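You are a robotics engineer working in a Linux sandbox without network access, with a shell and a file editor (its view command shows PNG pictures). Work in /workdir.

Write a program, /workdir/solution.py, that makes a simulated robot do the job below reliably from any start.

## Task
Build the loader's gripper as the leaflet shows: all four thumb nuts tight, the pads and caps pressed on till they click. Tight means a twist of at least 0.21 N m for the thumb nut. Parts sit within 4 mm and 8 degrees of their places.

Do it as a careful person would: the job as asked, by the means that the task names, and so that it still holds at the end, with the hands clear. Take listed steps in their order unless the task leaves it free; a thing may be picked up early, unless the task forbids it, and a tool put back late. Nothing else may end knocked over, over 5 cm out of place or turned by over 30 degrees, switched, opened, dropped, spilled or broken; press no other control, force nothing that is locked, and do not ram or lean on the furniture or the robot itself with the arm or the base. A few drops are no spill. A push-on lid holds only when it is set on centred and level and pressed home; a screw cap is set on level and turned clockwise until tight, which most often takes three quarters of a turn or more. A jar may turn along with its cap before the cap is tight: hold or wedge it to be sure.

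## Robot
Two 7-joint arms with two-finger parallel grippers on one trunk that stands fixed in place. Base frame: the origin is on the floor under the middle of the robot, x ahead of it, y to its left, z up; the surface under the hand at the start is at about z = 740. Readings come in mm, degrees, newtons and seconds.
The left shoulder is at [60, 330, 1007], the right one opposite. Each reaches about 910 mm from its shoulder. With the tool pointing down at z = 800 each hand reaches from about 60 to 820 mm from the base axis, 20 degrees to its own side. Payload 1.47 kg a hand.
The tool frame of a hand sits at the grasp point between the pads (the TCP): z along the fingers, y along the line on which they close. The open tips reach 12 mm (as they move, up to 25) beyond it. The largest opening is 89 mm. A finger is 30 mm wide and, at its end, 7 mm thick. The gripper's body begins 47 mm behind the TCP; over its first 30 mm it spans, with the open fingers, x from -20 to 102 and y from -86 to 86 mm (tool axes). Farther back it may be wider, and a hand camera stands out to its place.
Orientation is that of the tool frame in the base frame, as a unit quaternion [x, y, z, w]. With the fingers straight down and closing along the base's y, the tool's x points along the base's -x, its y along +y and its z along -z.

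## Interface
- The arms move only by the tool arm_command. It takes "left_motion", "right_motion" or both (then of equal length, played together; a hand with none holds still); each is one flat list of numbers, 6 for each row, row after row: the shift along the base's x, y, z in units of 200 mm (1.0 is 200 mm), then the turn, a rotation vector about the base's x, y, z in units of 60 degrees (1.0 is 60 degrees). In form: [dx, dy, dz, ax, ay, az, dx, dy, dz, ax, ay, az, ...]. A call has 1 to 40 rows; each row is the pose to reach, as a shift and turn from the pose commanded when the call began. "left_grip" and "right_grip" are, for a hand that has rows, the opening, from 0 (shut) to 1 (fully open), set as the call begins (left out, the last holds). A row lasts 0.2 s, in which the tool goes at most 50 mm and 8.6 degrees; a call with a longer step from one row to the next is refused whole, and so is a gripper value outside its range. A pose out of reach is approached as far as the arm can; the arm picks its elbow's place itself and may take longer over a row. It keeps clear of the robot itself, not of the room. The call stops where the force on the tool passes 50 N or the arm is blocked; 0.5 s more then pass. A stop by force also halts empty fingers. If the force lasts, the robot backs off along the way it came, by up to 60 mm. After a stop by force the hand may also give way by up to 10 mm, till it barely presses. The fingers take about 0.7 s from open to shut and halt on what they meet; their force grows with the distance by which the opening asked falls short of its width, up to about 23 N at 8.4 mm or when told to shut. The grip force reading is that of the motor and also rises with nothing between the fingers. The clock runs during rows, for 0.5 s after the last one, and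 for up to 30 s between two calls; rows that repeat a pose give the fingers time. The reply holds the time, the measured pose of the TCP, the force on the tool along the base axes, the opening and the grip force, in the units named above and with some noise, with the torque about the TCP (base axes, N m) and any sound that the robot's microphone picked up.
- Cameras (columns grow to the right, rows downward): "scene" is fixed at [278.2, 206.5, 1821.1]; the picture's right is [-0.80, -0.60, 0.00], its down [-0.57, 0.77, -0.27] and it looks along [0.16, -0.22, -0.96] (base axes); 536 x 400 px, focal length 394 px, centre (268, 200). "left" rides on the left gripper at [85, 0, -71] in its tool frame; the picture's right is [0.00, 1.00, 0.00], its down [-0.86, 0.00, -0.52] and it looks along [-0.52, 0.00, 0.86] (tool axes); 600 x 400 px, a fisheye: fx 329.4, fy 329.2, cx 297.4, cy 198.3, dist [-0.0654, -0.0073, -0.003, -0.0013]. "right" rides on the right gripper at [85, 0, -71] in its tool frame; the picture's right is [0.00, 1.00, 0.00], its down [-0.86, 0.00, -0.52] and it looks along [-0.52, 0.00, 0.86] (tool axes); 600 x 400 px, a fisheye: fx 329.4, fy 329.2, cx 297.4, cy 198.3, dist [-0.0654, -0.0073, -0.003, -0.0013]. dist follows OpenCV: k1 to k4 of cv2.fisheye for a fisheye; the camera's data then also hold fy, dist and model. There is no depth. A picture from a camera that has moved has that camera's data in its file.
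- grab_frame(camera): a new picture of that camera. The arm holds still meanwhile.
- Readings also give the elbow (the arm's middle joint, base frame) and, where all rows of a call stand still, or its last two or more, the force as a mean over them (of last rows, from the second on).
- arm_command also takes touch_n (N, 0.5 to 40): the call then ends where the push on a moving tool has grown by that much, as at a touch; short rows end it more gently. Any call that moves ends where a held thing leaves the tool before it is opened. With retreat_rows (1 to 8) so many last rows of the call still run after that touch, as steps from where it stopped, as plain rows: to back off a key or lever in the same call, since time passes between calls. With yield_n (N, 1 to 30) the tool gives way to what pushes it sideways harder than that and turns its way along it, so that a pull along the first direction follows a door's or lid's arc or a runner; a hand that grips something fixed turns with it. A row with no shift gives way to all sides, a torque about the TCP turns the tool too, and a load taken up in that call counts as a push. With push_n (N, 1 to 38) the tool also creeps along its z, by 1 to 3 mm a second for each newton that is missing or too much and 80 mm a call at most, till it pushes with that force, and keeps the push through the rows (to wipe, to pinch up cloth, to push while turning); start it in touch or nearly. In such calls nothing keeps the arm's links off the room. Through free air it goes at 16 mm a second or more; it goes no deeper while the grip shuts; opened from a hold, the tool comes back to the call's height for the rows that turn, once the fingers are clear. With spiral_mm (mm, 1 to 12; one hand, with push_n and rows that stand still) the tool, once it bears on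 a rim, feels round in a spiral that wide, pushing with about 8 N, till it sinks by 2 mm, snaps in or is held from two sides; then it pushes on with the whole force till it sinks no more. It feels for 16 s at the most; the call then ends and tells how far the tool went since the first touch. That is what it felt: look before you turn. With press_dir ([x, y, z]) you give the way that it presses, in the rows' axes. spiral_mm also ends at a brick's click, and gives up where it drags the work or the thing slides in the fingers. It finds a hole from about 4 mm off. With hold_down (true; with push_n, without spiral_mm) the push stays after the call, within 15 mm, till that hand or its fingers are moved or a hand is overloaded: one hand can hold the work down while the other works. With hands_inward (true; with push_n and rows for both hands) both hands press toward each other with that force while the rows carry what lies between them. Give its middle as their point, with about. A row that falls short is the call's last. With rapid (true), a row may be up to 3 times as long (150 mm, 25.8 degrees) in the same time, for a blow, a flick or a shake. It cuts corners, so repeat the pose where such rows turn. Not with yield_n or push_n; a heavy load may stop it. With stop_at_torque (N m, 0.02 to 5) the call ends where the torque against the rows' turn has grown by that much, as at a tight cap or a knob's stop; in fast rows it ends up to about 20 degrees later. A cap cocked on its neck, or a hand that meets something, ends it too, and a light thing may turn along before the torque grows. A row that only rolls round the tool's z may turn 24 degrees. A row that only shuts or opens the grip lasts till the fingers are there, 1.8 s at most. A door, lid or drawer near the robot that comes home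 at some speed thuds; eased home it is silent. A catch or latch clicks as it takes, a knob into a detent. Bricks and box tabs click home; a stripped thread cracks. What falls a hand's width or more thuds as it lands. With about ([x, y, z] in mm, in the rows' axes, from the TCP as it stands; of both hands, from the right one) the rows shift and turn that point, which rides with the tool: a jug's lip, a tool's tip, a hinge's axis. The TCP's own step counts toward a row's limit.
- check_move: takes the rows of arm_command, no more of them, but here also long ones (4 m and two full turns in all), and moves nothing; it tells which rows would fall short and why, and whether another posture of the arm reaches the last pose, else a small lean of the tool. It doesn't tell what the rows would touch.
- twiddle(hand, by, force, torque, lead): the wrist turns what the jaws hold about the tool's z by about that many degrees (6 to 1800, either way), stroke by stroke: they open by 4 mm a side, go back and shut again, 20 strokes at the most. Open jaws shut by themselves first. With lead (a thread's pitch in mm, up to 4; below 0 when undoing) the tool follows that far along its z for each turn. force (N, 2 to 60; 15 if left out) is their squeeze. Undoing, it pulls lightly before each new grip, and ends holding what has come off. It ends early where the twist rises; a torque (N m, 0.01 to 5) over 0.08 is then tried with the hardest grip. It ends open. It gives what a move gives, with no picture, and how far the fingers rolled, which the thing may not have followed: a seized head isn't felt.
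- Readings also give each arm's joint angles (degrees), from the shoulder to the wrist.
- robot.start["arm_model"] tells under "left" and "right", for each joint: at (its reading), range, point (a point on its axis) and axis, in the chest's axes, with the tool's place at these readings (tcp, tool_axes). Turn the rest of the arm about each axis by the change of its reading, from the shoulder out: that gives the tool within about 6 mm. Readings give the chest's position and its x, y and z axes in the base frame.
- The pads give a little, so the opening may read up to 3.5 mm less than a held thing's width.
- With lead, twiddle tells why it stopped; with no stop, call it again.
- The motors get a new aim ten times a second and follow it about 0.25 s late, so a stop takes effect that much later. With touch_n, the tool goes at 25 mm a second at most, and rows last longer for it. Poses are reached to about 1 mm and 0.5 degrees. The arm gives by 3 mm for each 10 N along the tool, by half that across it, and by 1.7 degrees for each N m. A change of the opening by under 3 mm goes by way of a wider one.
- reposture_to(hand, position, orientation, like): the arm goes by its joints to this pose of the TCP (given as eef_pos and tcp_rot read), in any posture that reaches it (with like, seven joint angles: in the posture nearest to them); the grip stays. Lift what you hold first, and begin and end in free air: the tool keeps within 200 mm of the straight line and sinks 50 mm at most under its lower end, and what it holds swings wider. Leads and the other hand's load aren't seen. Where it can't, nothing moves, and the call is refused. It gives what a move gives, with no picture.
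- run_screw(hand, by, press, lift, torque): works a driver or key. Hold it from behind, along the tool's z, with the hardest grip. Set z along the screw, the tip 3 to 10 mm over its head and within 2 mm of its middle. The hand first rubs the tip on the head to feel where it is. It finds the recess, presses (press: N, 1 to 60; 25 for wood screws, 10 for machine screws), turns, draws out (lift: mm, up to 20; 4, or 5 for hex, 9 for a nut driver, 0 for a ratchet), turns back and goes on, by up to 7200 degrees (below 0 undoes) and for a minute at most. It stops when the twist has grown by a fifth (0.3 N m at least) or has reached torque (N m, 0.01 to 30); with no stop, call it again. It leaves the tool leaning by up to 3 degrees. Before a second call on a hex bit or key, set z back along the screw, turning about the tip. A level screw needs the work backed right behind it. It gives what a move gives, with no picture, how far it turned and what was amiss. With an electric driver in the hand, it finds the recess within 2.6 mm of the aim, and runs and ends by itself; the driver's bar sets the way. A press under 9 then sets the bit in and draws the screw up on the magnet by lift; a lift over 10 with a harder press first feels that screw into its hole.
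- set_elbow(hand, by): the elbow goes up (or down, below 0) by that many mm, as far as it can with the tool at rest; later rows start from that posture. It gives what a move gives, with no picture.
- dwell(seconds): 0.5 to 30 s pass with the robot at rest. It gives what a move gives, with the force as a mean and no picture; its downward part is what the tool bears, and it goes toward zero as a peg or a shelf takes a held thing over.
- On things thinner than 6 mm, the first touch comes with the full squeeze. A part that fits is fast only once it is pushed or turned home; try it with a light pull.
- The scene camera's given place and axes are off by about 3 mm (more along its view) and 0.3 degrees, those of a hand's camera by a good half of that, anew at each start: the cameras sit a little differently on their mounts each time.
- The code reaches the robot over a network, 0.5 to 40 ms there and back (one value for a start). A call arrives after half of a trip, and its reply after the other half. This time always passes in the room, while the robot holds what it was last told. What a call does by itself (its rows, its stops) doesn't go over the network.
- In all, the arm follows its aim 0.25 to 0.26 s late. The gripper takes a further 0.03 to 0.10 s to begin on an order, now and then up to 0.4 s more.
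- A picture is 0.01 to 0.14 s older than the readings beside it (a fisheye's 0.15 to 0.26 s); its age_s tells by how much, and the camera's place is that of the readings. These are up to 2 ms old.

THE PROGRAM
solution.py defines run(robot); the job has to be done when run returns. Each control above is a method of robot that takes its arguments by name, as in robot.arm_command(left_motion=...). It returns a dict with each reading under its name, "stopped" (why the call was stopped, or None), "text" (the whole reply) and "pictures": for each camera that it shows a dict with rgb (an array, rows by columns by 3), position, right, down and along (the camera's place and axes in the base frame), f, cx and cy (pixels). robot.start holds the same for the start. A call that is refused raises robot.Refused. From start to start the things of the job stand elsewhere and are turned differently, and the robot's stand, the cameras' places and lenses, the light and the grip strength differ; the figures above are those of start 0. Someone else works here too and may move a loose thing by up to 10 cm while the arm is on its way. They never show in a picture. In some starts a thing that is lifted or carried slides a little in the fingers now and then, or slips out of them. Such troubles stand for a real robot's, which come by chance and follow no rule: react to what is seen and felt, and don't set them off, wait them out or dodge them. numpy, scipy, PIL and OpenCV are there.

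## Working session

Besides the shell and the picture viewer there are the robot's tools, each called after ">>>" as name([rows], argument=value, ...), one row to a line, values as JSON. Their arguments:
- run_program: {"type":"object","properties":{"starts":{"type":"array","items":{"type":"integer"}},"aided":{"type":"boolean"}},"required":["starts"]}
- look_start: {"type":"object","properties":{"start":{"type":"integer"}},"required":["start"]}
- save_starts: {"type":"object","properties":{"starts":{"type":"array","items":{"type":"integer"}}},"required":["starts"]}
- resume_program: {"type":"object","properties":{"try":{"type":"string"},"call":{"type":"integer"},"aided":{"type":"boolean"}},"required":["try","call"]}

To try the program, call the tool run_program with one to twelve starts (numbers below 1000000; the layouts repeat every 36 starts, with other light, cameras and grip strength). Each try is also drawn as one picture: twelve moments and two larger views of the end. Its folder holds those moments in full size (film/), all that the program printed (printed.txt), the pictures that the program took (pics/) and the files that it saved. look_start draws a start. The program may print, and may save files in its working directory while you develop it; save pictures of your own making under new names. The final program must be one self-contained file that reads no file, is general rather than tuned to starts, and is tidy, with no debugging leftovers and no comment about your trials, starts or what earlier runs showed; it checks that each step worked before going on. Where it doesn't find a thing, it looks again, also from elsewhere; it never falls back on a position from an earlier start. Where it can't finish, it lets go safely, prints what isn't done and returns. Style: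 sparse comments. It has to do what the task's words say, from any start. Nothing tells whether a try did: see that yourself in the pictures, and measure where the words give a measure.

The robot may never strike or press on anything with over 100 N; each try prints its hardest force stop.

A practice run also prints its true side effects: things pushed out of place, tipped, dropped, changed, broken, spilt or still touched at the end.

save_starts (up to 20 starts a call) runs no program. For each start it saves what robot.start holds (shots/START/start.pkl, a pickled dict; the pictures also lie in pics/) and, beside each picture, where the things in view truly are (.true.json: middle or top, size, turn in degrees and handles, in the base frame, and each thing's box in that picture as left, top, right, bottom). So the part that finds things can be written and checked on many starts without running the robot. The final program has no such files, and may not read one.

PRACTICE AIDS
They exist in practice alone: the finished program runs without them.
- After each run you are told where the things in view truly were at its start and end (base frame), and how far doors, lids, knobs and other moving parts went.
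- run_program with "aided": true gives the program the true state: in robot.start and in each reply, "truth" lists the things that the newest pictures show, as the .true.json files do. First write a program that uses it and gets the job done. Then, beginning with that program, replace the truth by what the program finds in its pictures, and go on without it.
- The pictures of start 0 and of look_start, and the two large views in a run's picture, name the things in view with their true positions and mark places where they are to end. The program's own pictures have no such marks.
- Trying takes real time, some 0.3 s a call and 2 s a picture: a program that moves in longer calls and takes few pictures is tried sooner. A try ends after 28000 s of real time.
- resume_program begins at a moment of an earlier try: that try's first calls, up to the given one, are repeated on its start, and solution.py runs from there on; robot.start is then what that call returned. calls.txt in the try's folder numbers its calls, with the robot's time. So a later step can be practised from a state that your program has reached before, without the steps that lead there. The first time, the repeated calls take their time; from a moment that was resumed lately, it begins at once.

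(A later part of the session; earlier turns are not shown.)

```bash
cd /workdir; cat src/j_grips.py src/k_lookout.py
```

```text
# ---------------------------------------------------------------- choosing grips and places

Grip = namedtuple("Grip", "cost hand tool opening hold width")
ATTITUDES = np.array([(DOWN @ turn([0, pitch, 0]) @ turn([roll, 0, 0]))[2]
                      for pitch in range(-30, 61, 5) for roll in range(-45, 46, 15)])


def gripping(x, y, yaw, pitch, tips, width):
    """The tool pose that pinches at (x, y) with the fingers' lowest corner at height `tips`."""
    aside = np.clip(0.4 * pitch, -9, 9)
    z = tips + (15 - abs(aside)) * abs(np.sin(np.radians(pitch)))
    return aimed(x, y, z, yaw, pitch) @ pose([aside, 0, -tip_reach(width)])


@lru_cache(None)
def hand_corners(width):
    return corners_of(hand_solids(width) + hand_solids(width + 12) + [CAMERA_BODY])


def resting(part, hold, width):
    """The attitude in which a part held so is best set down: its cost, and up in the tool's frame and the fall that remains."""
    axis = hold[:3, 2] * (-1 if part.kit.reversible and hold[2, 2] > 0 else 1)
    ups = np.vstack([ATTITUDES, axis]) if axis[2] < -0.45 else ATTITUDES
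    low = (apply(hold, corners_of(part.solids)) @ ups.T).min(0)
    fall = np.maximum(low - (hand_corners(round(width)) @ ups.T).min(0) + 1, 0)
    cosine = ups @ axis
    tilt = np.degrees(np.arccos(np.clip(np.abs(cosine) if part.kit.reversible else cosine, -1, 1)))
    cost = np.where(tilt <= part.kit.steady, 4 * tilt / part.kit.steady, 14 + np.abs(tilt - 90) / 8) + fall * np.maximum(1, fall / 5)
    best = cost.argmin()
    return cost[best], ups[best], low[best] - fall[best]


def pinches(part):
    """Where the jaws can lie on a part: the point between them and their axis, in its frame, and the width."""
    body, up = part.solids[0], part.T[2, :3]
    height, z = body.z1 - body.z0, (body.z0 + body.z1) / 2
    if body.round_as:
        yaws = np.arange(0, 180, 15) if abs(up[2]) > 0.7 else heading(up) + np.array([90])
        ways = [((0, 0, z), turn([0, 0, yaw])[0] * [1, -1, 1], 2 * body.round_as[2]) for yaw in yaws]
        return ways + [((0, 0, z), UP, height)] * (len(part.solids) == 1)
    places = part.kit.grips[::2]
    return [((x, y, z), axis, width) for x, y, yaw in places for axis, width in ((turn([0, 0, yaw])[:, 1], part.kit.width), (UP, height))]


def awkward_grips(part):
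    """Tilted grips on a part in any pose, as (cost of the grip itself, tool, hold, width), cheapest first."""
    body, found = part.solids[0], []
    grid = np.mgrid[-24:25, 0:1, -30:31].reshape(3, -1).T.astype(float)
    for point, axis, width in pinches(part):
        point, axis = apply(part.T, point), part.T[:3, :3] @ axis
        slope, level = np.degrees(np.arcsin(np.clip(axis[2], -1, 1))), unit(axis * [1, 1, 0])
        for roll in {0, -12, 12, round(np.clip(slope, -22, 22)), round(np.clip(slope, -40, 40))} - {-2, -1, 1, 2}:
            if abs(slope - roll) > 50 or abs(slope) > 80:
                continue
            y = level * np.cos(np.radians(roll)) + UP * np.sin(np.radians(roll))
            z = unit(UP - y[2] * y)
            frame = pose(point, np.c_[np.cross(y, z), y, z])
            settled = inverse(frame) @ moved(part.T, np.r_[0, 0, 0, turning(axis, y)], point)
            side = np.array([0, width / 2 - (0.3 if body.round_as else 2.5), 0])
            patch = grid[np.maximum(*(body.distance(apply(inverse(settled), grid + s * side)) for s in SIDES)) < 0]
            if not len(patch):
                continue
            top = patch[np.abs(patch[:, 0]) <= np.abs(patch[:, 0]).min() + 4, 2].max()
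            bottom = max(apply(settled, body.corners)[:, 2].min() + 1.8, top - 18)
            for slide, yaw, pitch, tips in product((0, -6, 6), (0, 180), (-30, -15, 0, 8, 15, 22, 30, 37, 45, 60),
                                                   np.linspace(min(bottom, top - 4), top - 4, 4)):
                back = inverse(gripping(slide, 0, yaw, pitch, tips, width))
                held = apply(back, patch)
                bite = np.minimum(tip_reach(width) - held[:, 2], 15 - np.abs(held[:, 0])).max()
                if bite > 3:
                    cost = resting(part, back @ settled, width)[0] + 20 / min(bite, 10) + abs(slide) / 8
                    cost += abs(slope - roll) / 4 + abs(roll) / 10 + abs(pitch) / 12
                    found.append((cost, frame @ inverse(back), back @ settled, width))
    return sorted(found, key=lambda grip: grip[0])


class Planner(Mover):
    def __init__(self, robot):
        super().__init__(robot)
        self.failed = []

    def cost(self, hand, T, opening, things, lean=0.0):
        """How awkward it is to bring the open fingers down to this pose; inf if they can't get there."""
        if hand.slack(T) < 3 - 4.5 * lean or hand.side * T[1, 3] < -230:
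            return np.inf
        M, X = hand.leaned(T, 3), hand_skin(round(opening))
        P = apply(M, X)
        if P[:, 2].min() < TABLE + 0.5 or gap(P, things, 2) < 0.4 or gap(P[X[:, 2] < -20], self.bench.upright(), 16) < 16:
            return np.inf
        room = min(gap(P + upward(M) * h, things, 8) for h in (7, 20, 35))
        q = self.posture(hand, M, 8) if room > 1.2 else None
        if q is None or self.posture(hand, hand.leaned(raised(T, 60)), 8) is None:
            return np.inf
        failures = sum(np.linalg.norm(F[:3, 3] - T[:3, 3]) < 10 and angle_between(F, T) < 25 for F in self.failed)
        strain = max(0, abs(q[6]) - 120) / 60 + max(0, 30 - hand.slack(M)) / 15 + q[2] / 10
        return 24 / room - 3 + 4 * angle_between(M, T) + strain + 12 * failures

    def opened(self, hand, T, width, things):
        """The cost of coming down to this pose with the best opening for a thing that wide, and that opening."""
        openings = [min(width + 2 * spare, 88) for spare in (8, 5, 3)]
        return min((self.cost(hand, T, opening, things) + 16 / max(opening - width, 1), opening) for opening in openings)

    def grips(self, hand, part):
        """The ways in which this hand can take an upright part from straight above."""
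        kit, things, found = part.kit, self.bench.things(part), []
        for x, y, yaw in kit.grips if tilt_of(part.T) < 1 else ():
            G = gripping(x, y, yaw, 0, kit.tips, kit.width)
            cost, opening = self.opened(hand, part.T @ G, kit.width, things)
            if cost < np.inf:
                cost += apart((x, y), kit.grips[0]) / 12 - hand.side * part.T[1, 3] / 300
                found.append(Grip(cost, hand, part.T @ G, opening, inverse(G), kit.width))
        return found

    def rescue(self, part):
        """The best grip of any kind that takes the part from where it lies to the table, or None."""
        things, outline = self.bench.things(), apply(part.T, skin(part.solids, 2))
        best = Grip(np.inf, *[None] * 5)
        for cost, T, hold, width in awkward_grips(part):
            if cost + 1 > min(best.cost, 45):
                break
            P = apply(inverse(T), outline)
            between = P[(np.abs(P[:, 0]) < 17) & (P[:, 2] < tip_reach(width) + 2), 1]
            span = max(width, 2 * np.abs(between).max(initial=0))
            for hand in self.hands:
                more, opening = self.opened(hand, T, span, things)
                if cost + more < best.cost:
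                    best = Grip(cost + more, hand, T, opening, hold, width)
        return best if best.hand else None

    def seating(self, hand, part, hold, seat):
        """The best of the part's equal poses in a seat, for a hand that holds it so: cost and pose."""
        things, opening = self.bench.things(part), part.kit.width + 8
        poses = [seat @ flat(0, 0, 0, yaw) for yaw in range(0, 360, part.kit.period or 15)]
        return min(((self.cost(hand, S @ inverse(hold), opening, things, 3), S) for S in poses), key=lambda c: c[0])

    def finishers(self, part, seat):
        """The hands and holds with which the part can be put into its seat, and their costs."""
        kit, ways = part.kit, []
        for hand in self.hands:
            holds = [inverse(gripping(x, y, yaw, 0, kit.tips, kit.width)) for x, y, yaw in kit.grips]
            costs = [self.seating(hand, part, hold, seat)[0] for hold in (holds if kit.period else holds[:1])]
            ways += [(cost, hand, hold) for cost, hold in zip(np.resize(costs, len(holds)), holds) if cost < np.inf]
        return ways

    def clearing(self, hand, finishers):
        """Where and how this hand can set its load down, so that a finisher can take it from there."""
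        part, bench = hand.load, self.bench
        things, (_, up, low) = bench.things(part), resting(part, hand.hold, hand.width)
        attitude = pose([0, 0, -low], turn(turning(DOWN @ up, UP)) @ DOWN) @ hand.hold
        attitude = shifted(attitude, -apply(attitude, middle(part.solids)) * [1, 1, 0])
        outline, upright = apply(attitude, skin(part.solids, 10)), tilt_of(attitude) < 2
        size, spots = np.hypot(*outline[:, :2].T).max(), []
        for X, Y in product(range(-440, 441, 40), range(-220, 141, 30)):
            p = apply(bench.base, [X, Y, 4])
            room = gap(np.array([p, p + 26 * UP]), things, size + (60 if upright else 120)) - size
            reach = min(hand.slack(aimed(*p, 0)), max([h.slack(aimed(*p, 0)) for _, h, _ in finishers], default=99))
            if room > 15 - 0.7 * size and reach > 0 and bench.on_table(p, 40 if upright else 85):
                spots.append((apart(p, hand.aim[:3, 3]) / 150 + abs(X) / 300 - room / 10 - min(reach, 60) / 30, X, Y))
        best = np.inf, None
        for rank, (_, X, Y) in enumerate(sorted(spots)[:60]):
            for yaw in range(0, 360, 30):
                place = bench.base @ flat(X, Y, 0, yaw)
                P, S = apply(place, outline), place @ attitude
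                if gap(P, things, 20) < 20 or not bench.on_table(P, 20).all():
                    continue
                cost = self.cost(hand, S @ inverse(hand.hold), hand.width + 12, things) + rank / 10
                if cost < best[0] and upright and finishers:
                    cost += 20 * all(self.cost(h, S @ inverse(hold), part.kit.width + 16, things) > 4 for _, h, hold in finishers)
                if cost < best[0]:
                    best = cost, S
            if best[0] < 3 + rank / 5:
                break
        if best[1] is None:
            raise Trouble(f"there is no free place for the {part.kind}")
        return best[1]

    def ease(self, part, T):
        """How well a part at this pose lies for gripping."""
        P = apply(T, skin(part.solids))
        room = gap(P + 3 * UP, self.bench.things(part), 40) + min(gap(P, self.bench.upright(), 110), 110)
        return room + min(max(hand.slack(aimed(*P.mean(0), 0)) for hand in self.hands), 25)

    def shove(self, part):
        """A stroke of the shut fingers that slides the part to a better place: hand, first pose and shift; or None."""
        things, P, ways = self.bench.things(part), apply(part.T, skin(part.solids, 3)), []
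        for way in range(0, 360, 20):
            d = turn([0, 0, way])[:, 0]
            for far in range(8, 121, 8):
                if gap(P + d * far + 2 * UP, things, 3) < 0.5 or not self.bench.on_table(P + d * far, 20).all():
                    break
                if far % 24 == 0:
                    ways.append((self.ease(part, shifted(part.T, d * far)) - self.ease(part, part.T) - far / 8, way, d, far))
        centre, low, high = apply(part.T, middle(part.solids[:1])), P[:, 2].min(), P[:, 2].max()
        for gain, way, d, far in sorted(ways, key=lambda w: -w[0]):
            behind = ((centre - P) @ d)[np.abs(np.cross(P - centre, d)[:, 2]) < 12].max()
            for pitch, yaw, tips, back in product((0, 15, 30, 45), (90, 270, 0, 180), np.arange(low + 2.5, high - 3, 5)[:3], (12, 20, 28)):
                T = gripping(*(centre - d * (behind + back))[:2], way + yaw, pitch, tips, 0)
                for hand in self.hands:
                    if self.cost(hand, T, 0, things + [part.thing()]) < 12 and all(
                            self.cost(hand, shifted(T, d * s), 0, things) < 12 for s in np.linspace(0, far + 5, far // 12 + 1)[1:]):
                        note('shove', gain, way, far, pitch, yaw, tips - low, back)  #DEV
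                        return hand, T, d * (far + 5)
        return None


# ---------------------------------------------------------------- looking about

LOOKOUTS = [(s * X, Y, yaw) for X, Y, yaw in ((330, 0, 90), (150, -150, 150), (350, 120, 30), (380, -120, 0), (120, 60, 200))
            for s in SIDES]


class Lookout(Planner):
    def survey(self):
        pictures = self.robot.start["pictures"]
        views = [hand.view_of(pictures[hand.name]) for hand in self.hands]
        scene = View(pictures["scene"], np.zeros(6))
        scene.table = table_colour(scene)
        self.bench = bench = Bench(views + [scene])
        note('base', bench.base[:3, 3], heading(bench.base[:, 0]))  #DEV
        for hand in sorted(self.hands, key=lambda h: h.side * h.aim[1, 3]):
            bench.pictures = self.round_fixture(hand)
            views += bench.pictures
        bench.base, fixes = calibrate(views, bench.base)
        note('base', bench.base[:3, 3], heading(bench.base[:, 0]))  #DEV
        for hand in self.hands:
            hand.fix = fixes[hand.name]
        bench.find_leaflet(views + [scene])
        for i, view in enumerate(views):
            bench.study(view, bench.base[:3, 3], 600 if i < 2 else 320, 2.0)
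        for kind in bench.missing():
            self.hunt(kind)

    def busy(self):
        return min(self.hands, key=lambda hand: hand.parked)

    def hand_for(self, p):
        return max(self.hands, key=lambda hand: min(hand.slack(aimed(*p, 0)), 60) + hand.side * p[1] / 5 - 15 * hand.parked)

    def pictures_from(self, hand, poses):
        self.spread(hand, 89)
        poses = sorted((T for T in poses if T is not None), key=lambda T: self.posture(hand, hand.leaned(T))[6])
        views = []
        for T in poses[::-1] if hand.angles()[6] > 0 else poses:
            self.travel(hand, T)
            views.append(hand.look())
        return views

    def round_fixture(self, hand):
        self.spread(hand, 89)
        p = apply(self.bench.base, [-5, 0, 165])
        return self.pictures_from(hand, [self.viewpoint(hand, p, yaw, 10, 55) for yaw in (45, 135, 225, 315)])

    def tour(self, hand):
        """Four pictures of the fixture, by which the levers and the parts around it are brought up to date."""
        views = self.round_fixture(hand)
        self.bench.refit_levers(views)
        for view in views:
            self.bench.study(view, self.bench.base[:3, 3], 320, 2.0)
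        return views

    def around(self, p, height, yaws, pitch=0.0):
        hand = self.hand_for(p)
        self.spread(hand, 89)
        p = np.r_[p[:2], height]
        views = self.pictures_from(hand, [self.viewpoint(hand, p, yaw(hand), pitch) for yaw in yaws])
        for view in views:
            self.bench.study(view, p, 2 * (height - TABLE), 1.5 if height < 920 else 2.0)
        return views

    def hunt(self, kind):
        """Look for a missing part, first where it was last seen, then farther and farther from there."""
        bench = self.bench
        near = bench.base[:3, 3] if bench.last_seen is None else bench.last_seen
        places = [(apart(near, p), p, 980, [lambda hand, yaw=yaw: -hand.side * yaw], 12)
                  for X, Y, yaw in LOOKOUTS for p in [apply(bench.base, [X, Y, 0])]]
        places.append((0, near, 910, [lambda hand, yaw=yaw: yaw + heading(hand.outward(near)) for yaw in (110, 250)], 0))
        places.append((gap(np.r_[near[:2], TABLE][None], bench.built(), 500) - 60,))
        views, tried, toured = [], [], False
        for _, *place in sorted(places, key=lambda place: place[0]):
            if kind not in bench.missing():
                return
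            note('hunt', kind, place[:1])  #DEV
            views += self.around(*place) if place else self.tour(next(h for h in self.hands if h.name == bench.pictures[0].name))
            toured |= not place
            clues = [Clue(view, bench, kind) for view in views] if kind in bench.missing() else []
            for spot in suspects(clues, kind)[:3]:
                fresh = all(apart(spot, p) > 25 for p in tried)
                if kind in bench.missing() and fresh and (toured or gap(spot[None], bench.built(), 100) >= 100):
                    tried.append(spot)
                    self.locate(kind, spot, clues)

    def locate(self, kind, spot, clues):
        """Take close pictures of a suspect place, and list the part if it lies there."""
        bench, solids = self.bench, SHAPES[kind]
        note('suspect', spot)  #DEV
        height = spot[2] + 85 + 0.25 * np.ptp(corners_of(solids), axis=0).max()
        views = self.around(spot, height, [lambda hand, yaw=yaw: yaw + heading(hand.outward(spot)) for yaw in (60, 180, 300)])
        T = pose_of(clues + [Clue(view, bench, kind) for view in views], bench, kind, spot) if kind in bench.missing() else None
        if T is None:
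            return
        if tilt_of(T) < 4:
            T = moved(T, np.r_[0, 0, 0, turning(T[:3, 2], UP)], apply(T, middle(solids)))
            T = raised(T, (TABLE - T[2, 3]) * (abs(TABLE - T[2, 3]) < 2.5))
        bench.loose.append(Part(kind, T, 150))
        for view in views: show(view, [(solids, T)], 'stray')  #DEV
```

```bash
cd /workdir; cat src/l_job.py
```

```text
# ---------------------------------------------------------------- handling one part

PITCH, TWIST = 1.25, 0.3
# tops: heights of the pins that it goes over; proud: how far above its seat it stops before it is screwed or pressed on
Step = namedtuple("Step", "kind seat tops proud", defaults=[0.0])


class Handler(Lookout):
    def choose(self, parts, seat):
        """One of these parts, a grip, and None if that takes it to its seat, else the holds that would."""
        finishers, options = self.finishers(parts[0], seat), []
        for part, hand in product(parts, self.hands):
            for grip in self.grips(hand, part):
                cost = min((c for c, h, hold in finishers if h is hand and np.allclose(hold, grip.hold, atol=0.1)), default=np.inf)
                options.append((grip.cost + min(cost, 30) + 0.5 * hand.parked, part, grip, None if cost < 30 else finishers))
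        if min((option[0] for option in options), default=np.inf) > 40:
            options += [(grip.cost + 30, part, grip, finishers) for part in parts for grip in [self.rescue(part)] if grip]
        return min(options, key=lambda option: option[0], default=(0, parts[0], None, None))[1:]

    def close_on(self, hand, T, opening, width, slack):
        """Bring the fingers down beside a thing and shut them."""
        hand.unhindered(hand.line(hand.leaned(shifted(T, 42 * upward(T)), 1)))
        self.failed.append(T)
        if hand.line(hand.leaned(T, 1), step=5, touch_n=4)["stopped"]:
            hand.by(45 * upward(T))
            raise Trouble("the fingers met something on their way down")
        hand.grip(0)
        if not max(width - 4 - slack, 3) < hand.opening() < width + 0.5 + slack:
            hand.grip(opening)
            hand.by(45 * upward(T))
            raise Trouble("the fingers missed")
        self.failed.pop()

    def pick(self, part, grip):
        hand, bench = grip.hand, self.bench
        G = inverse(part.T) @ grip.tool
        plain = np.allclose(G @ grip.hold, np.eye(4), atol=0.1) and tilt_of(part.T) < 1
        self.spread(hand, grip.opening)
        self.travel(hand, shifted(grip.tool, 58 * upward(grip.tool)))
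        before = part.T  #DEV
        view = hand.look()
        shown = bench.study(view, part.centre(), 190, 1.2)
        show(view, [part.thing()] + bench.things(part), 'pre')  #DEV
        note('pre', part.kind, part.T[:3, 3], part.T[:3, 3] - before[:3, 3], heading(part.T[:, 0]))  #DEV
        if part not in shown and (part.seen_from > 200 or bench.in_sight(view, part) > 0.7):
            bench.lose(part)
            raise Trouble(f"the {part.kind} isn't where it was")
        if bench.turned_over(view, part):
            part.T = flipped(part.solids, part.T)
            raise Trouble(f"the {part.kind} stands on its head")
        T = part.T @ G
        if self.cost(hand, T, grip.opening, bench.things(part), 1.0) == np.inf:
            raise Trouble(f"the {part.kind} needs another grip")
        self.close_on(hand, T, grip.opening, grip.width, 1 if plain else 10)
        hand.load, hand.hold, hand.width, part.doubt = part, grip.hold, hand.opening(), 0 if plain else 12
        bench.lose(part)
        if plain:
            view = hand.look()
            part.T, support, _ = fit([view], part.solids, part.T, part.play(1.5, 2), bench.things())
            hand.hold = inverse(view.tool) @ part.T
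            show(view, [part.thing()], 'grip')  #DEV
            note('hold', hand.hold[:3, 3], grip.hold[:3, 3], turn_vector(hand.hold[:3, :3] @ G[:3, :3]), support)  #DEV

    def foot(self, hand):
        return (hand.tool() @ hand.hold)[2, 3]

    def holding_at(self, hand, S):
        """The tool pose that has the load at S, or leaning about its foot if the arm's reach demands it."""
        return hand.leaned(S @ inverse(hand.hold), 2, S[:3, 3])

    def sink(self, hand, S, marks, by, touch):
        """Lower the load toward S, and `by` beyond, till it bears; slowly near the marked heights."""
        z, way = (hand.aim @ hand.hold)[2, 3], []
        while z > S[2, 3] - by + 0.01:
            z -= min(z - S[2, 3] + by, np.clip(min(abs(z - mark) for mark in marks) - 2.5, 1, 3))
            way.append(self.holding_at(hand, raised(S, z - S[2, 3])))
        for done in range(0, len(way), 40):
            if hand.rows([offset(hand.aim, T) for T in way[done:done + 40]], touch_n=touch)["stopped"]:
                return

    def check_slide(self, hand):
        """See whether the load has slid down between the fingers, and allow for it."""
        part, view = hand.load, hand.look()
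        T = view.tool @ hand.hold
        hit = max((fit([view], part.solids, raised(T, -h), (0.15, 0.15, 1.5, 0, 0, 0), self.bench.built()) for h in (0, 2.5, 5, 7.5)), key=merit)
        note('slide', hit.T[:3, 3] - T[:3, 3], hit.support)  #DEV
        show(view, [(part.solids, hit.T)] + self.bench.built(), 'hand')  #DEV
        if hit.support > 0.45 and T[2, 3] - hit.T[2, 3] > 0.8:
            hand.hold = inverse(view.tool) @ raised(T, hit.T[2, 3] - T[2, 3])

    def insert(self, hand, step, S):
        """Slide the held part down its pins."""
        tops, z = [TABLE + top for top in step.tops], S[2, 3] + step.proud
        hand.snapped, last = False, np.inf
        for _ in range(7):
            self.sink(hand, S, tops + [z], 6 - step.proud, 8)
            note('SEAT', step.kind, self.foot(hand) - S[2, 3])  #DEV
            if self.foot(hand) > z + 1.2 and last == np.inf:
                self.check_slide(hand)
            now = self.foot(hand)
            if now < z + 1.2:
                hand.load.T = S
                return
            if now > last - 1:
                if step.kind == "jaw pad":
                    break
                hand.rows(np.zeros((3, 6)), push_n=12, spiral_mm=3)
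                S = shifted(S, ((hand.tool() @ hand.hold)[:3, 3] - S[:3, 3]) * [1, 1, 0] * (self.foot(hand) < now - 1))
            last = now
        raise Trouble(f"the {step.kind} doesn't go onto its pins")

    def let_go(self, hand, spare=4):
        part, hand.load = hand.load, None
        if hand.opening() < hand.width + spare:
            hand.grip(hand.width + 2 * spare)
        hand.line(hand.leaned(shifted(hand.aim, 40 * upward(hand.aim))), step=15)
        return part

    def set_down(self, hand, finishers=()):
        part, S = hand.load, self.clearing(hand, finishers)
        note('clearing', S[:3, 3], tilt_of(S), 'tool', 180 - tilt_of(S @ inverse(hand.hold)))  #DEV
        self.travel(hand, raised(S, 15 + part.doubt) @ inverse(hand.hold))
        self.sink(hand, S, [S[2, 3]], 5 + part.doubt, 2.5)
        note('SET', self.foot(hand) - S[2, 3])  #DEV
        self.let_go(hand, 6)
        part.T, part.seen_from = flat(*S[:2, 3], TABLE, heading(S[:, 0])), np.inf
        self.bench.last_seen = apply(S, middle(part.solids))
        if not part.doubt:
            self.bench.loose.append(part)

    def push_clear(self, part):
        """Slide a part that can't be gripped to a better place."""
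        stroke = self.shove(part)
        if stroke is None:
            raise Trouble(f"the {part.kind} can't be reached where it lies")
        hand, T, shift = stroke
        self.spread(hand, 0)
        self.travel(hand, raised(T, 50))
        if part not in self.bench.study(hand.look(), part.centre(), 190, 1.2) and part not in self.bench.loose:
            return
        self.failed.append(T)
        if not hand.line(T, step=5, touch_n=4)["stopped"]:
            hand.by(shift, step=5, touch_n=10)
            hand.by(-4 * unit(shift))
        self.bench.lose(part)
        self.bench.last_seen = part.centre() + (hand.aim[:3, 3] - T[:3, 3]) * [1, 1, 0]
        hand.line(hand.leaned(raised(hand.aim, 50)))

    def tighten(self, hand, step):
        part, hand.load = hand.load, None
        for _ in range(4):
            reply = hand.call("twiddle", None, hand=hand.name, by=1000, lead=PITCH, torque=TWIST)
            if reply["stopped"]:
                break
        hand.load = part
        if "twist" not in (reply["stopped"] or ""):
            self.let_go(hand)
            raise Trouble("the thumb nut didn't come tight")

    def press(self, hand, step):
        S = hand.load.T
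        for force in (12, 18, 25, 32):
            if not hand.snapped:
                hand.by(-UP * (self.foot(hand) - S[2, 3] + 0.3 * force - 1), step=0.7, touch_n=force)
                note('PRESS', self.foot(hand) - S[2, 3], hand.snapped)  #DEV
        hand.line(self.holding_at(hand, S), step=1)
        if not hand.snapped:
            if not hand.by(7 * UP, step=1, touch_n=4)["stopped"]:
                raise Trouble(f"the {step.kind} didn't click")
            hand.line(self.holding_at(hand, S), step=1)


# ---------------------------------------------------------------- the job

LEVER_YAW = 4.95


class Job(Handler):
    def steps(self):
        def at(x, y, z, yaw=0.0):
            return lambda: self.bench.base @ flat(x, y, z, yaw)

        def on(kind, side, x, y, z):
            post = apply(self.bench.base, [0, side * POST_Y, 0])
            return lambda: min((p.T for p in self.bench.fitted if p.kind == kind), key=lambda T: apart(T[:3, 3], post)) @ flat(x, y, z)

        def link(side):
            a, b = on("air cylinder", side, 67, side * 13, 22)()[:3, 3], on("finger lever", side, -32, 0, 12)()[:3, 3]
            note('pins', apart(a, b))  #DEV
            return flat(*(a + b) / 2, heading(b - a))

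        return [
            Step("slide rail", at(DOWEL_X, 0, PLATE, 90), [DOWEL_TOP]),
            Step("air cylinder", at(STUD_X, 0, PLATE), [STUD_TOP]),
            *(Step("thumb nut", at(STUD_X, s * STUD_Y, 44), [STUD_TOP], 7.8) for s in SIDES),
            *(Step("flanged bush", at(0, s * POST_Y, PLATE), [POST_TOP]) for s in SIDES),
            *(Step("finger lever", at(0, s * POST_Y, 42, -s * LEVER_YAW), [POST_TOP, 54]) for s in SIDES),
            *(Step("toggle link", lambda s=s: link(s), [71.4, 69.5]) for s in SIDES),
            *(Step("spacer sleeve", at(0, s * POST_Y, 54), [POST_TOP]) for s in SIDES),
            Step("cover plate", at(-14, 0, 72), [POST_TOP]),
            *(Step("thumb nut", at(0, s * POST_Y, 82), [POST_TOP], 8.8) for s in SIDES),
            *(Step("port cap", on("air cylinder", s, s * 22, 0, 32), [73.2], 5) for s in SIDES),
            *(Step("jaw pad", on("finger lever", s, 150, 0, 12), [65.5], 5) for s in SIDES),
        ]

    def askew(self, lever):
        T = inverse(self.bench.base) @ lever.T
        return -np.sign(T[1, 3]) * LEVER_YAW - heading(T[:, 0])

    def straighten(self, limit):
        """Swing the levers back to their places, if they are more than `limit` degrees off."""
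        for lever in 2 * self.bench.levers():
            angle = self.askew(lever)
            if abs(angle) < limit:
                continue
            note('straighten', angle)  #DEV
            things, options = self.bench.built(lever), []
            things = [(solids, T) for solids, T in things if solids is not SHAPES["jaw pad"]] + [p.thing() for p in self.bench.loose]
            for hand, x, yaw in product(self.hands, (110, 95, 60, 40), (0, 180)):
                T = lever.T @ gripping(x, 0, yaw, 0, 3, 22)
                cost, opening = self.opened(hand, T, 23, things)
                cost += self.cost(hand, moved(T, [0, 0, 0, 0, 0, angle], lever.T[:3, 3]), 30, things) + 2 * hand.parked - x / 20
                options.append((cost, hand, T, opening))
            cost, hand, T, opening = min(options, key=lambda option: option[0])
            if cost == np.inf:
                continue
            self.spread(hand, opening)
            self.travel(hand, raised(T, 50))
            self.close_on(hand, T, opening, 22, 3)
            turns = np.linspace(0, angle, int(abs(angle)) + 3)[1:][:40]
            hand.rows([offset(hand.aim, moved(T, [0, 0, 0, 0, 0, a], lever.T[:3, 3])) for a in turns], touch_n=8)
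            hand.grip(30)
            hand.by(45 * UP, step=15)
            lever.T = lever.T @ flat(0, 0, 0, angle)
            self.tour(hand)

    def attempt(self, step, trusting):
        """One go at a step; False if the part isn't seen in its seat after it."""
        bench, seat = self.bench, step.seat()
        parts = [p for p in bench.loose if p.kind == step.kind]
        if not parts:
            raise Trouble(f"no {step.kind} is to be found")
        on_pin = [p for p in parts if any(same_place(p.kind, p.T, raised(seat, h), 2) for h in np.linspace(0, step.proud, 4))]
        if on_pin and not step.proud:
            part, hand, trusting = on_pin[0], self.busy(), True
            bench.lose(part)
        else:
            for part in on_pin:
                part.T = raised(seat, part.T[2, 3] - seat[2, 3])
            in_the_way = [p for p in parts if gap(apply(p.T, skin(p.solids)), bench.built(), 3) < 3]
            part, grip, finishers = self.choose(on_pin or in_the_way or parts, seat)
            if grip is None:
                self.push_clear(part)
                return False
            hand = grip.hand
            note('choose', part.kind, part.T[:3, 3], hand.name, finishers is None, grip.cost, grip.opening, 'tilt', 180 - tilt_of(grip.tool))  #DEV
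            self.pick(part, grip)
            if finishers is not None:
                self.set_down(hand, finishers)
                return False
            if not on_pin:
                seat = self.seating(hand, part, hand.hold, seat)[1]
                self.travel(hand, self.holding_at(hand, raised(seat, TABLE + step.tops[0] + 14 - seat[2, 3])))
            self.insert(hand, step, seat)
            if step.proud:
                (self.tighten if step.kind == "thumb nut" else self.press)(hand, step)
            self.let_go(hand)
        bench.fitted.append(part)
        views = self.tour(hand)
        show(views[1], [part.thing()] + bench.built(part), 'done')  #DEV
        if not bench.seated(views, part) and not trusting:
            bench.lose(part)
            raise Unseen(f"the {part.kind} isn't seen in its seat")
        bench.pictures = views
        return True

    def mount(self, step):
        self.failed, trouble, trusting = [], None, False
        for _ in range(14):
            try:
                for hand in self.hands:
                    if hand.load:
                        self.set_down(hand)
                self.hunt(step.kind)
                if step.kind in ("toggle link", "jaw pad"):
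                    if trouble:
                        self.tour(self.busy())
                    self.straighten(1.5)
                if self.attempt(step, trusting):
                    return
            except Trouble as error:
                trouble, trusting = error, trusting or isinstance(error, Unseen)
                note('TROUBLE', trouble)  #DEV
                if isinstance(error, Dropped):
                    hand = self.busy()
                    self.bench.last_seen = hand.aim[:3, 3]
                    hand.line(hand.leaned(raised(hand.aim, 50)))
        raise Trouble(f"the {step.kind} can't be fitted: {trouble}")

    def withdraw(self):
        for hand in sorted(self.hands, key=lambda h: h.parked):
            try:
                if hand.load:
                    self.set_down(hand)
                if not hand.parked:
                    self.park(hand)
            except Trouble as trouble:
                print(f"The {hand.name} hand stays where it is: {trouble}.")

    def build(self):
        steps = self.steps()
        try:
            for step in steps[len(self.bench.fitted):]:
                checkpoint(self, step.kind)  #DEV
                self.mount(step)
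            checkpoint(self, 'end')  #DEV
            self.straighten(0.9)
        except Trouble as trouble:
            print(f"Stopped: {trouble}.")
        left = [step.kind for step in steps[len(self.bench.fitted):]]
        if left:
            print("Not fitted:", ", ".join(left))
        elif any(abs(self.askew(lever)) > 1.5 for lever in self.bench.levers()):
            print("All parts are fitted, but a finger lever stands askew.")
        else:
            print("The gripper is built.")
        self.withdraw()


def run(robot):
    job = Job(robot)
    try:
        job.survey()
    except Trouble as trouble:
        print(f"Nothing is fitted: {trouble}.")
    else:
        job.build()
```

```bash
cd /workdir; for f in dev/build.sh dev/devlog.py dev/common.py dev/plantest.py dev/resume.sh dev/droptest.py; do echo "=== $f"; cat $f; done; ls runs; df -h /workdir | tail -1
```

```text
=== dev/build.sh
#!/bin/bash
# build.sh final | dev [extra.py]
cd /workdir
if [ "$1" = final ]; then cat src/*.py | grep -v '#DEV' > solution.py; else cat src/*.py dev/devlog.py $2 > solution.py; fi
python3 -c "import ast;ast.parse(open('solution.py').read())" && wc -l solution.py
=== dev/devlog.py


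import pickle, os
LOG = open('log.txt', 'w')
VIEWS = []
T0 = time.time()
NCALL = [0]
def note(*a):
    print(*[np.round(x, 2).tolist() if isinstance(x, np.ndarray) else (round(x, 2) if isinstance(x, float) else x) for x in a], file=LOG, flush=True)
def log_call(hand, control, arguments, reply):
    NCALL[0] += 1
    h = hand.name
    a = {k: (np.round(np.array(v[-6:]) * [200, 200, 200, 60, 60, 60], 1).tolist(), len(v) // 6) if k.endswith('motion') else (round(v, 2) if isinstance(v, float) else v) for k, v in arguments.items() if k not in ('like', 'orientation', 'position', 'hand')}
    extra = {k: v for k, v in reply.items() if not (k.startswith(('left_', 'right_', 'chest')) or k in ('t', 'text', 'pictures', 'stopped', 'truth') or 'joints allow' in k or k.startswith('stopped'))}
    note(f'  #{NCALL[0]} t={reply.get("t")}', h[0], control[:4], a, '->', reply.get(h + '_eef_pos'), 'F', reply.get(h + '_contact_force'), 'M', reply.get(h + '_torque'), 'w', reply.get(h + '_gripper_width'), 'j3/7', [reply[h + '_joint angles'][i] for i in (2, 6)] if h + '_joint angles' in reply else '', (reply.get('stopped') or '').replace('the force on the tool changed by as much as was asked', 'TOUCH')[:200], extra or '')
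def log_view(view, reply):
    NCALL[0] += 1
    view.n = NCALL[0]
    note(f'  #{NCALL[0]} look', view.name, view.tool[:3, 3])
    VIEWS.append(dict(n=view.n, name=view.name, tool=view.tool, truth=reply.get('truth')))
    pickle.dump(VIEWS, open('views.pkl', 'wb'))
def show(view, things, tag):
    s = 2
    im = cv2.resize((255 * (view.rgb / 255.) ** .8).astype(np.uint8), None, fx=s, fy=s, interpolation=cv2.INTER_CUBIC)
    for k, (solids, T) in enumerate(things):
        P, t = view.edges(solids, T, [x for j, x in enumerate(things) if j != k])
        for p in (view.project(apply(T, P)) + .5) * s - .5: cv2.circle(im, (int(p[0] * 16), int(p[1] * 16)), 9, (0, 255, 0) if k == 0 else (255, 0, 255), -1, cv2.LINE_AA, 4)
    cv2.imwrite(f'dbg_{getattr(view, "n", 0):03d}_{tag.replace(" ", "_")}.jpg', im[:, :, ::-1])

def checkpoint(job, tag):
    state = dict(base=job.bench.base, leaflet=job.bench.leaflet,
        loose=[{k: v for k, v in vars(p).items() if k not in ('solids', 'kit')} for p in job.bench.loose],
        fitted=[{k: v for k, v in vars(p).items() if k not in ('solids', 'kit')} for p in job.bench.fitted],
        hands=[{k: ({a: b for a, b in vars(v).items() if a not in ('solids', 'kit')} if isinstance(v, Part) else v) for k, v in vars(h).items() if k not in ('robot', 'readings')} for h in job.hands],
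        readings={k: v for k, v in job.readings.items() if k not in ('pictures', 'truth')}, n=NCALL[0], tag=tag)
    os.makedirs('state', exist_ok=True)
    pickle.dump(state, open(f'state/{NCALL[0]:04d}.pkl', 'wb'))
    note('==', NCALL[0], tag); note('real', time.time() - T0, time.process_time())
def restore(robot, state):
    def part(d):
        p = Part(d['kind'], d['T']); vars(p).update(d); return p
    job = Job.__new__(Job); job.robot, job.readings = robot, dict(state['readings'])
    job.bench = b = Bench.__new__(Bench); b.base, b.leaflet = state['base'], state['leaflet']
    b.loose, b.fitted = [part(d) for d in state['loose']], [part(d) for d in state['fitted']]
    job.hands = []
    for d in state['hands']:
        h = Hand.__new__(Hand); vars(h).update(d); h.robot, h.readings = robot, job.readings
        if h.load: h.load = part(h.load)
        job.hands.append(h)
    NCALL[0] = state['n']
    return job
=== dev/common.py
import pickle,sys,json,glob,os
for _f in sorted(glob.glob('/workdir/src/[a-z]_*.py')): exec(compile(open(_f).read(),_f,'exec'))
from sheet import sheet
def load(s): return pickle.load(open(f'/workdir/shots/{s}/start.pkl','rb'))
def loadpic(path):
    p=json.load(open(path[:-4]+'.json')); p['rgb']=cv2.imread(path)[:,:,::-1].copy(); return p
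def truthpose(t):
    c=t['centre']; n=t['name']; T=flat(c[0],c[1],TABLE,t['yaw'])
    if n=='slide rail': T=T@flat(0,0,0,90)
    if n=='air cylinder': T=T@flat(-21,0)
    if n=='finger lever': T=T@flat(-59.5,0)
    return T
def truths(s,cam=None):
    seen={}
    for f in glob.glob(f'/workdir/shots/{s}/pics/*{cam or ""}.true.json'):
        for t in json.load(open(f))['things']:
            if cam is None or 'box' in t: seen[(t['name'],tuple(t['centre']))]=t
    return list(seen.values())
def draw(v,things,s=2,box=None,col=(0,255,0)):
    im=cv2.resize(v.rgb,None,fx=s,fy=s,interpolation=cv2.INTER_CUBIC); A=[]
    for solids,T in things:
        P,t=v.edges(solids,T); uv=v.project(apply(T,P)); A.append(uv)
        for p in (uv+0.5)*s-0.5: cv2.circle(im,(int(p[0]*16),int(p[1]*16)),10,col,-1,cv2.LINE_AA,4)
    if box:
        uv=np.vstack(A); a=np.maximum(((uv.min(0)-box)*s).astype(int),0); b=((uv.max(0)+box)*s).astype(int); im=im[a[1]:b[1],a[0]:b[0]]
    return im

QUIET=[True]
def note(*a):
    if not QUIET[0]: print(*[np.round(x,2).tolist() if isinstance(x,np.ndarray) else (round(x,2) if isinstance(x,float) else x) for x in a])
def show(*a): pass
def views_of(d):
    out=[]
    for c in ('left','right','scene'):
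        v=View(d['pictures'][c],np.zeros(6)); v.name=c; v.table=table_colour(v)
        if c!='scene': v.covers=[(hand_solids(88.5),v.given@inverse(CAMERA))]
        out.append(v)
    return out
import re,ast
def run_views(run):
    """call number -> View, plus the log lines"""
    d=sorted(glob.glob(f'/workdir/runs/{run}*'))[0]; lines=open(d+'/log.txt').read().split('\n')
    pics=[f for f in sorted(glob.glob(d+'/pics/*.png'),key=lambda f:int(os.path.basename(f).split('_')[0])) if not os.path.basename(f).startswith('000')]
    fix={}; out={}; w={'l':88.5,'r':88.5}; k=0
    for l in lines:
        if l.startswith('calibrated'):
            x=np.array(ast.literal_eval(l[l.index('['):l.index(']')+1])); fix={'left':x[3:9],'right':x[9:15]}
    for l in lines:
        m=re.match(r'\s+#(\d+) t=\S+ (\w) .* w ([\d.]+) ',l)
        if m: w[m[2]]=float(m[3])
        m=re.match(r'\s+#(\d+) look (\w+)',l)
        if m:
            out[int(m[1])]=(pics[k],m[2],w[m[2][0]]); k+=1
    class Lazy(dict):
        def __missing__(s,n):
            f,name,op=out[n]; v=View(loadpic(f),fix.get(name,np.zeros(6))); v.name=name; v.n=n; v.tool=v.given@inverse(CAMERA); v.covers=[(hand_solids(op),v.tool)]
            v.table=table_colour(View(loadpic(d+f'/pics/000_{name}.png'),np.zeros(6))); s[n]=v; return v
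    V=Lazy(); V.all=sorted(out); V.dir=d
    return V,lines
=== dev/plantest.py
from common import *
import time as tm
class R:
    def __init__(s,d): s.start=d
def seats(F):
    return [("slide rail",F@flat(DOWEL_X,0,PLATE,90)),("air cylinder",F@flat(STUD_X,0,PLATE))]+[x for s in SIDES for x in [("thumb nut",F@flat(STUD_X,s*STUD_Y,44))]]+[("flanged bush",F@flat(0,s*POST_Y,PLATE)) for s in SIDES]+[("finger lever",F@flat(0,s*POST_Y,42,-s*4.95)) for s in SIDES]+[("toggle link",F@flat(-50,s*25.9,54,s*35.5)) for s in SIDES]+[("spacer sleeve",F@flat(0,s*POST_Y,54)) for s in SIDES]+[("cover plate",F@flat(-14,0,72))]+[("thumb nut",F@flat(0,s*POST_Y,82)) for s in SIDES]+[("port cap",F@flat(-135+s*22,0,64)) for s in SIDES]+[("jaw pad",F@flat(149.4,s*23,54)) for s in SIDES]
for s in map(int,sys.argv[1:]):
    d=load(s); J=Job(R(d)); f=f'/tmp/bench{s}.pkl'
    if not os.path.exists(f):
        V=views_of(d); B=Bench(V)
        for v in V: B.study(v,B.base[:3,3],600,2.0)
        pickle.dump((B.base,B.leaflet,[(p.kind,p.T) for p in B.loose]),open(f,'wb'))
    B=J.bench=Bench.__new__(Bench); B.base,B.leaflet,L=pickle.load(open(f,'rb')); B.loose=[Part(*x) for x in L]; B.fitted=[]
    out=[]; t0=tm.time()
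    for k,S in seats(B.base):
        p=None
        try:
            for i in range(3):
                p,g,fin=J.choose(k,S)
                if fin is None: break
                T=J.clearing(g.hand,p,inverse(g.tool)@p.T,fin); out.append(f'{k}:{g.hand.name[0]}{180-tilt_of(g.tool):.0f}deg {p.T[:2,3].round()}->{T[:2,3].round()}'); p.T=T
            c=J.seating(g.hand,p,inverse(g.tool)@p.T,S)[0]
            if g.cost>6 or c>6: out.append(f'{k} cost {g.cost:.0f}/{c:.0f}')
        except Trouble as t: out.append(str(t).upper())
        if p is None: p=next((q for q in B.loose if q.kind==k),None)
        if p: B.loose.remove(p)
        B.fitted.append(Part(k,S))
    print(s,B.base[:2,3].round(),f'{tm.time()-t0:.0f}s',out,flush=True)
=== dev/resume.sh
#!/bin/bash
# resume.sh run call extra.py : extra.py defines go(job)
cd /workdir
d=$(ls -d runs/$1*); f=$d/state/$(printf %04d $2).pkl
{ cat $3; echo; echo "import base64"; echo "STATE = pickle.loads(base64.b64decode('$(base64 -w0 $f)'))"; echo "def run(robot):"; echo "    go(restore(robot, STATE))"; } > /tmp/extra.py
dev/build.sh dev /tmp/extra.py; echo $d
=== dev/droptest.py
from common import *
import time as tm
os.makedirs('/tmp/dt',exist_ok=True)
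def bench_of(d,extra):
    B=Bench.__new__(Bench); B.base,B.leaflet=d['base'],d['leaflet']
    B.loose=[Part(*x) for x in d['loose']]+extra; B.fitted=[Part(*x) for x in d['fitted']]; return B
LAST=[]
import common
common.note=lambda *a: LAST.append(a)
if __name__=='__main__':
  for s in sys.argv[1:]:
    s,_,only=s.partition('.')
    V,lines=run_views(f'014_start{s}/'.rstrip('/')+'' if False else f'014_start{s}'); D=pickle.load(open(V.dir+'/drops.pkl','rb')); extra=[]
    for i,d in enumerate(D):
        if only and i!=int(only): continue
        t0=tm.time(); k=d['kind']; B=bench_of(d,extra); B.pictures=[V[n] for n in d['ref']]
        C=[Clue(V[n],B,k) for n in d['now']]; S=suspects(C,k); t=d['truth']
        c=np.array(t['centre']) if t else None
        rank=next((j for j,p in enumerate(S) if c is not None and apart(p,c)<45+(40 if 'lever' in k else 0)),None)
        spot=S[rank] if rank is not None else (c if t else (S[0] if S else None))
        T=None; LAST.clear()
        if spot is not None and spot[2]>700:
            C+=[Clue(V[n],B,k) for n in d['close']]; T=pose_of(C,B,k,spot)
        msg=f"{s}.{i} {k.split()[1][:5]:5} n={len(S)} rank={rank}"
        if t: msg+=f" true z{c[2]-740:.0f} t{t['tilt']}"
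        if T is not None:
            p=Part(k,T); extra.append(p); a=LAST[-1]
            msg+=f" | z{p.centre()[2]-740:.0f} t{tilt_of(T):.0f} err {np.linalg.norm(p.centre()-c) if t else -1:.1f} sc {LAST[0][2]:.2f} sup {a[4]:.2f}/{a[5]}"
            tt=t and (min(t['tilt'],180-t['tilt']) if KIT[k].reversible else t['tilt'])
            if t and (abs(tt-tilt_of(T))>6 or np.linalg.norm(p.centre()-c)>3): msg+=f' BAD {a[6]}'
        else: msg+=f' | NONE {[x[2:] for x in LAST]}'.replace('np.float64','')[:150]
        print(msg,f'{tm.time()-t0:.0f}s',flush=True)
        tiles=[]
        for cl in C:
            v=cl.view; q=spot if spot is not None else d['p']; u=v.project(q if T is None else p.centre()); h=100 if k in('finger lever','air cylinder','cover plate','slide rail') else 55
            im=draw(v,[(SHAPES[k],T)] if T is not None else [],1); ev=np.repeat(np.uint8(cl.sign*127+128)[...,None],3,2)
            tiles.append(np.vstack([cv2.resize(cv2.getRectSubPix(x,(2*h,2*h),tuple(map(float,np.clip(u,0,[599,399])))),(200,200)) for x in (im,ev)]))
        cv2.imwrite(f'/tmp/dt/{s}_{i}.png',np.hstack(tiles)[:,:,::-1])
002_start1
003_start0
004_start0
005_start0
006_start0
007_start0
008_start0
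009_start0
010_start0
011_start0
012_start0
013_start2
013_start4
013_start5
013_start6
014_start0
014_start1
014_start10
014_start11
014_start12
014_start13
014_start2
014_start3
014_start5
014_start7
014_start8
014_start9
015_start8
/dev/vda        252G  2.5G   79G   4% /
```

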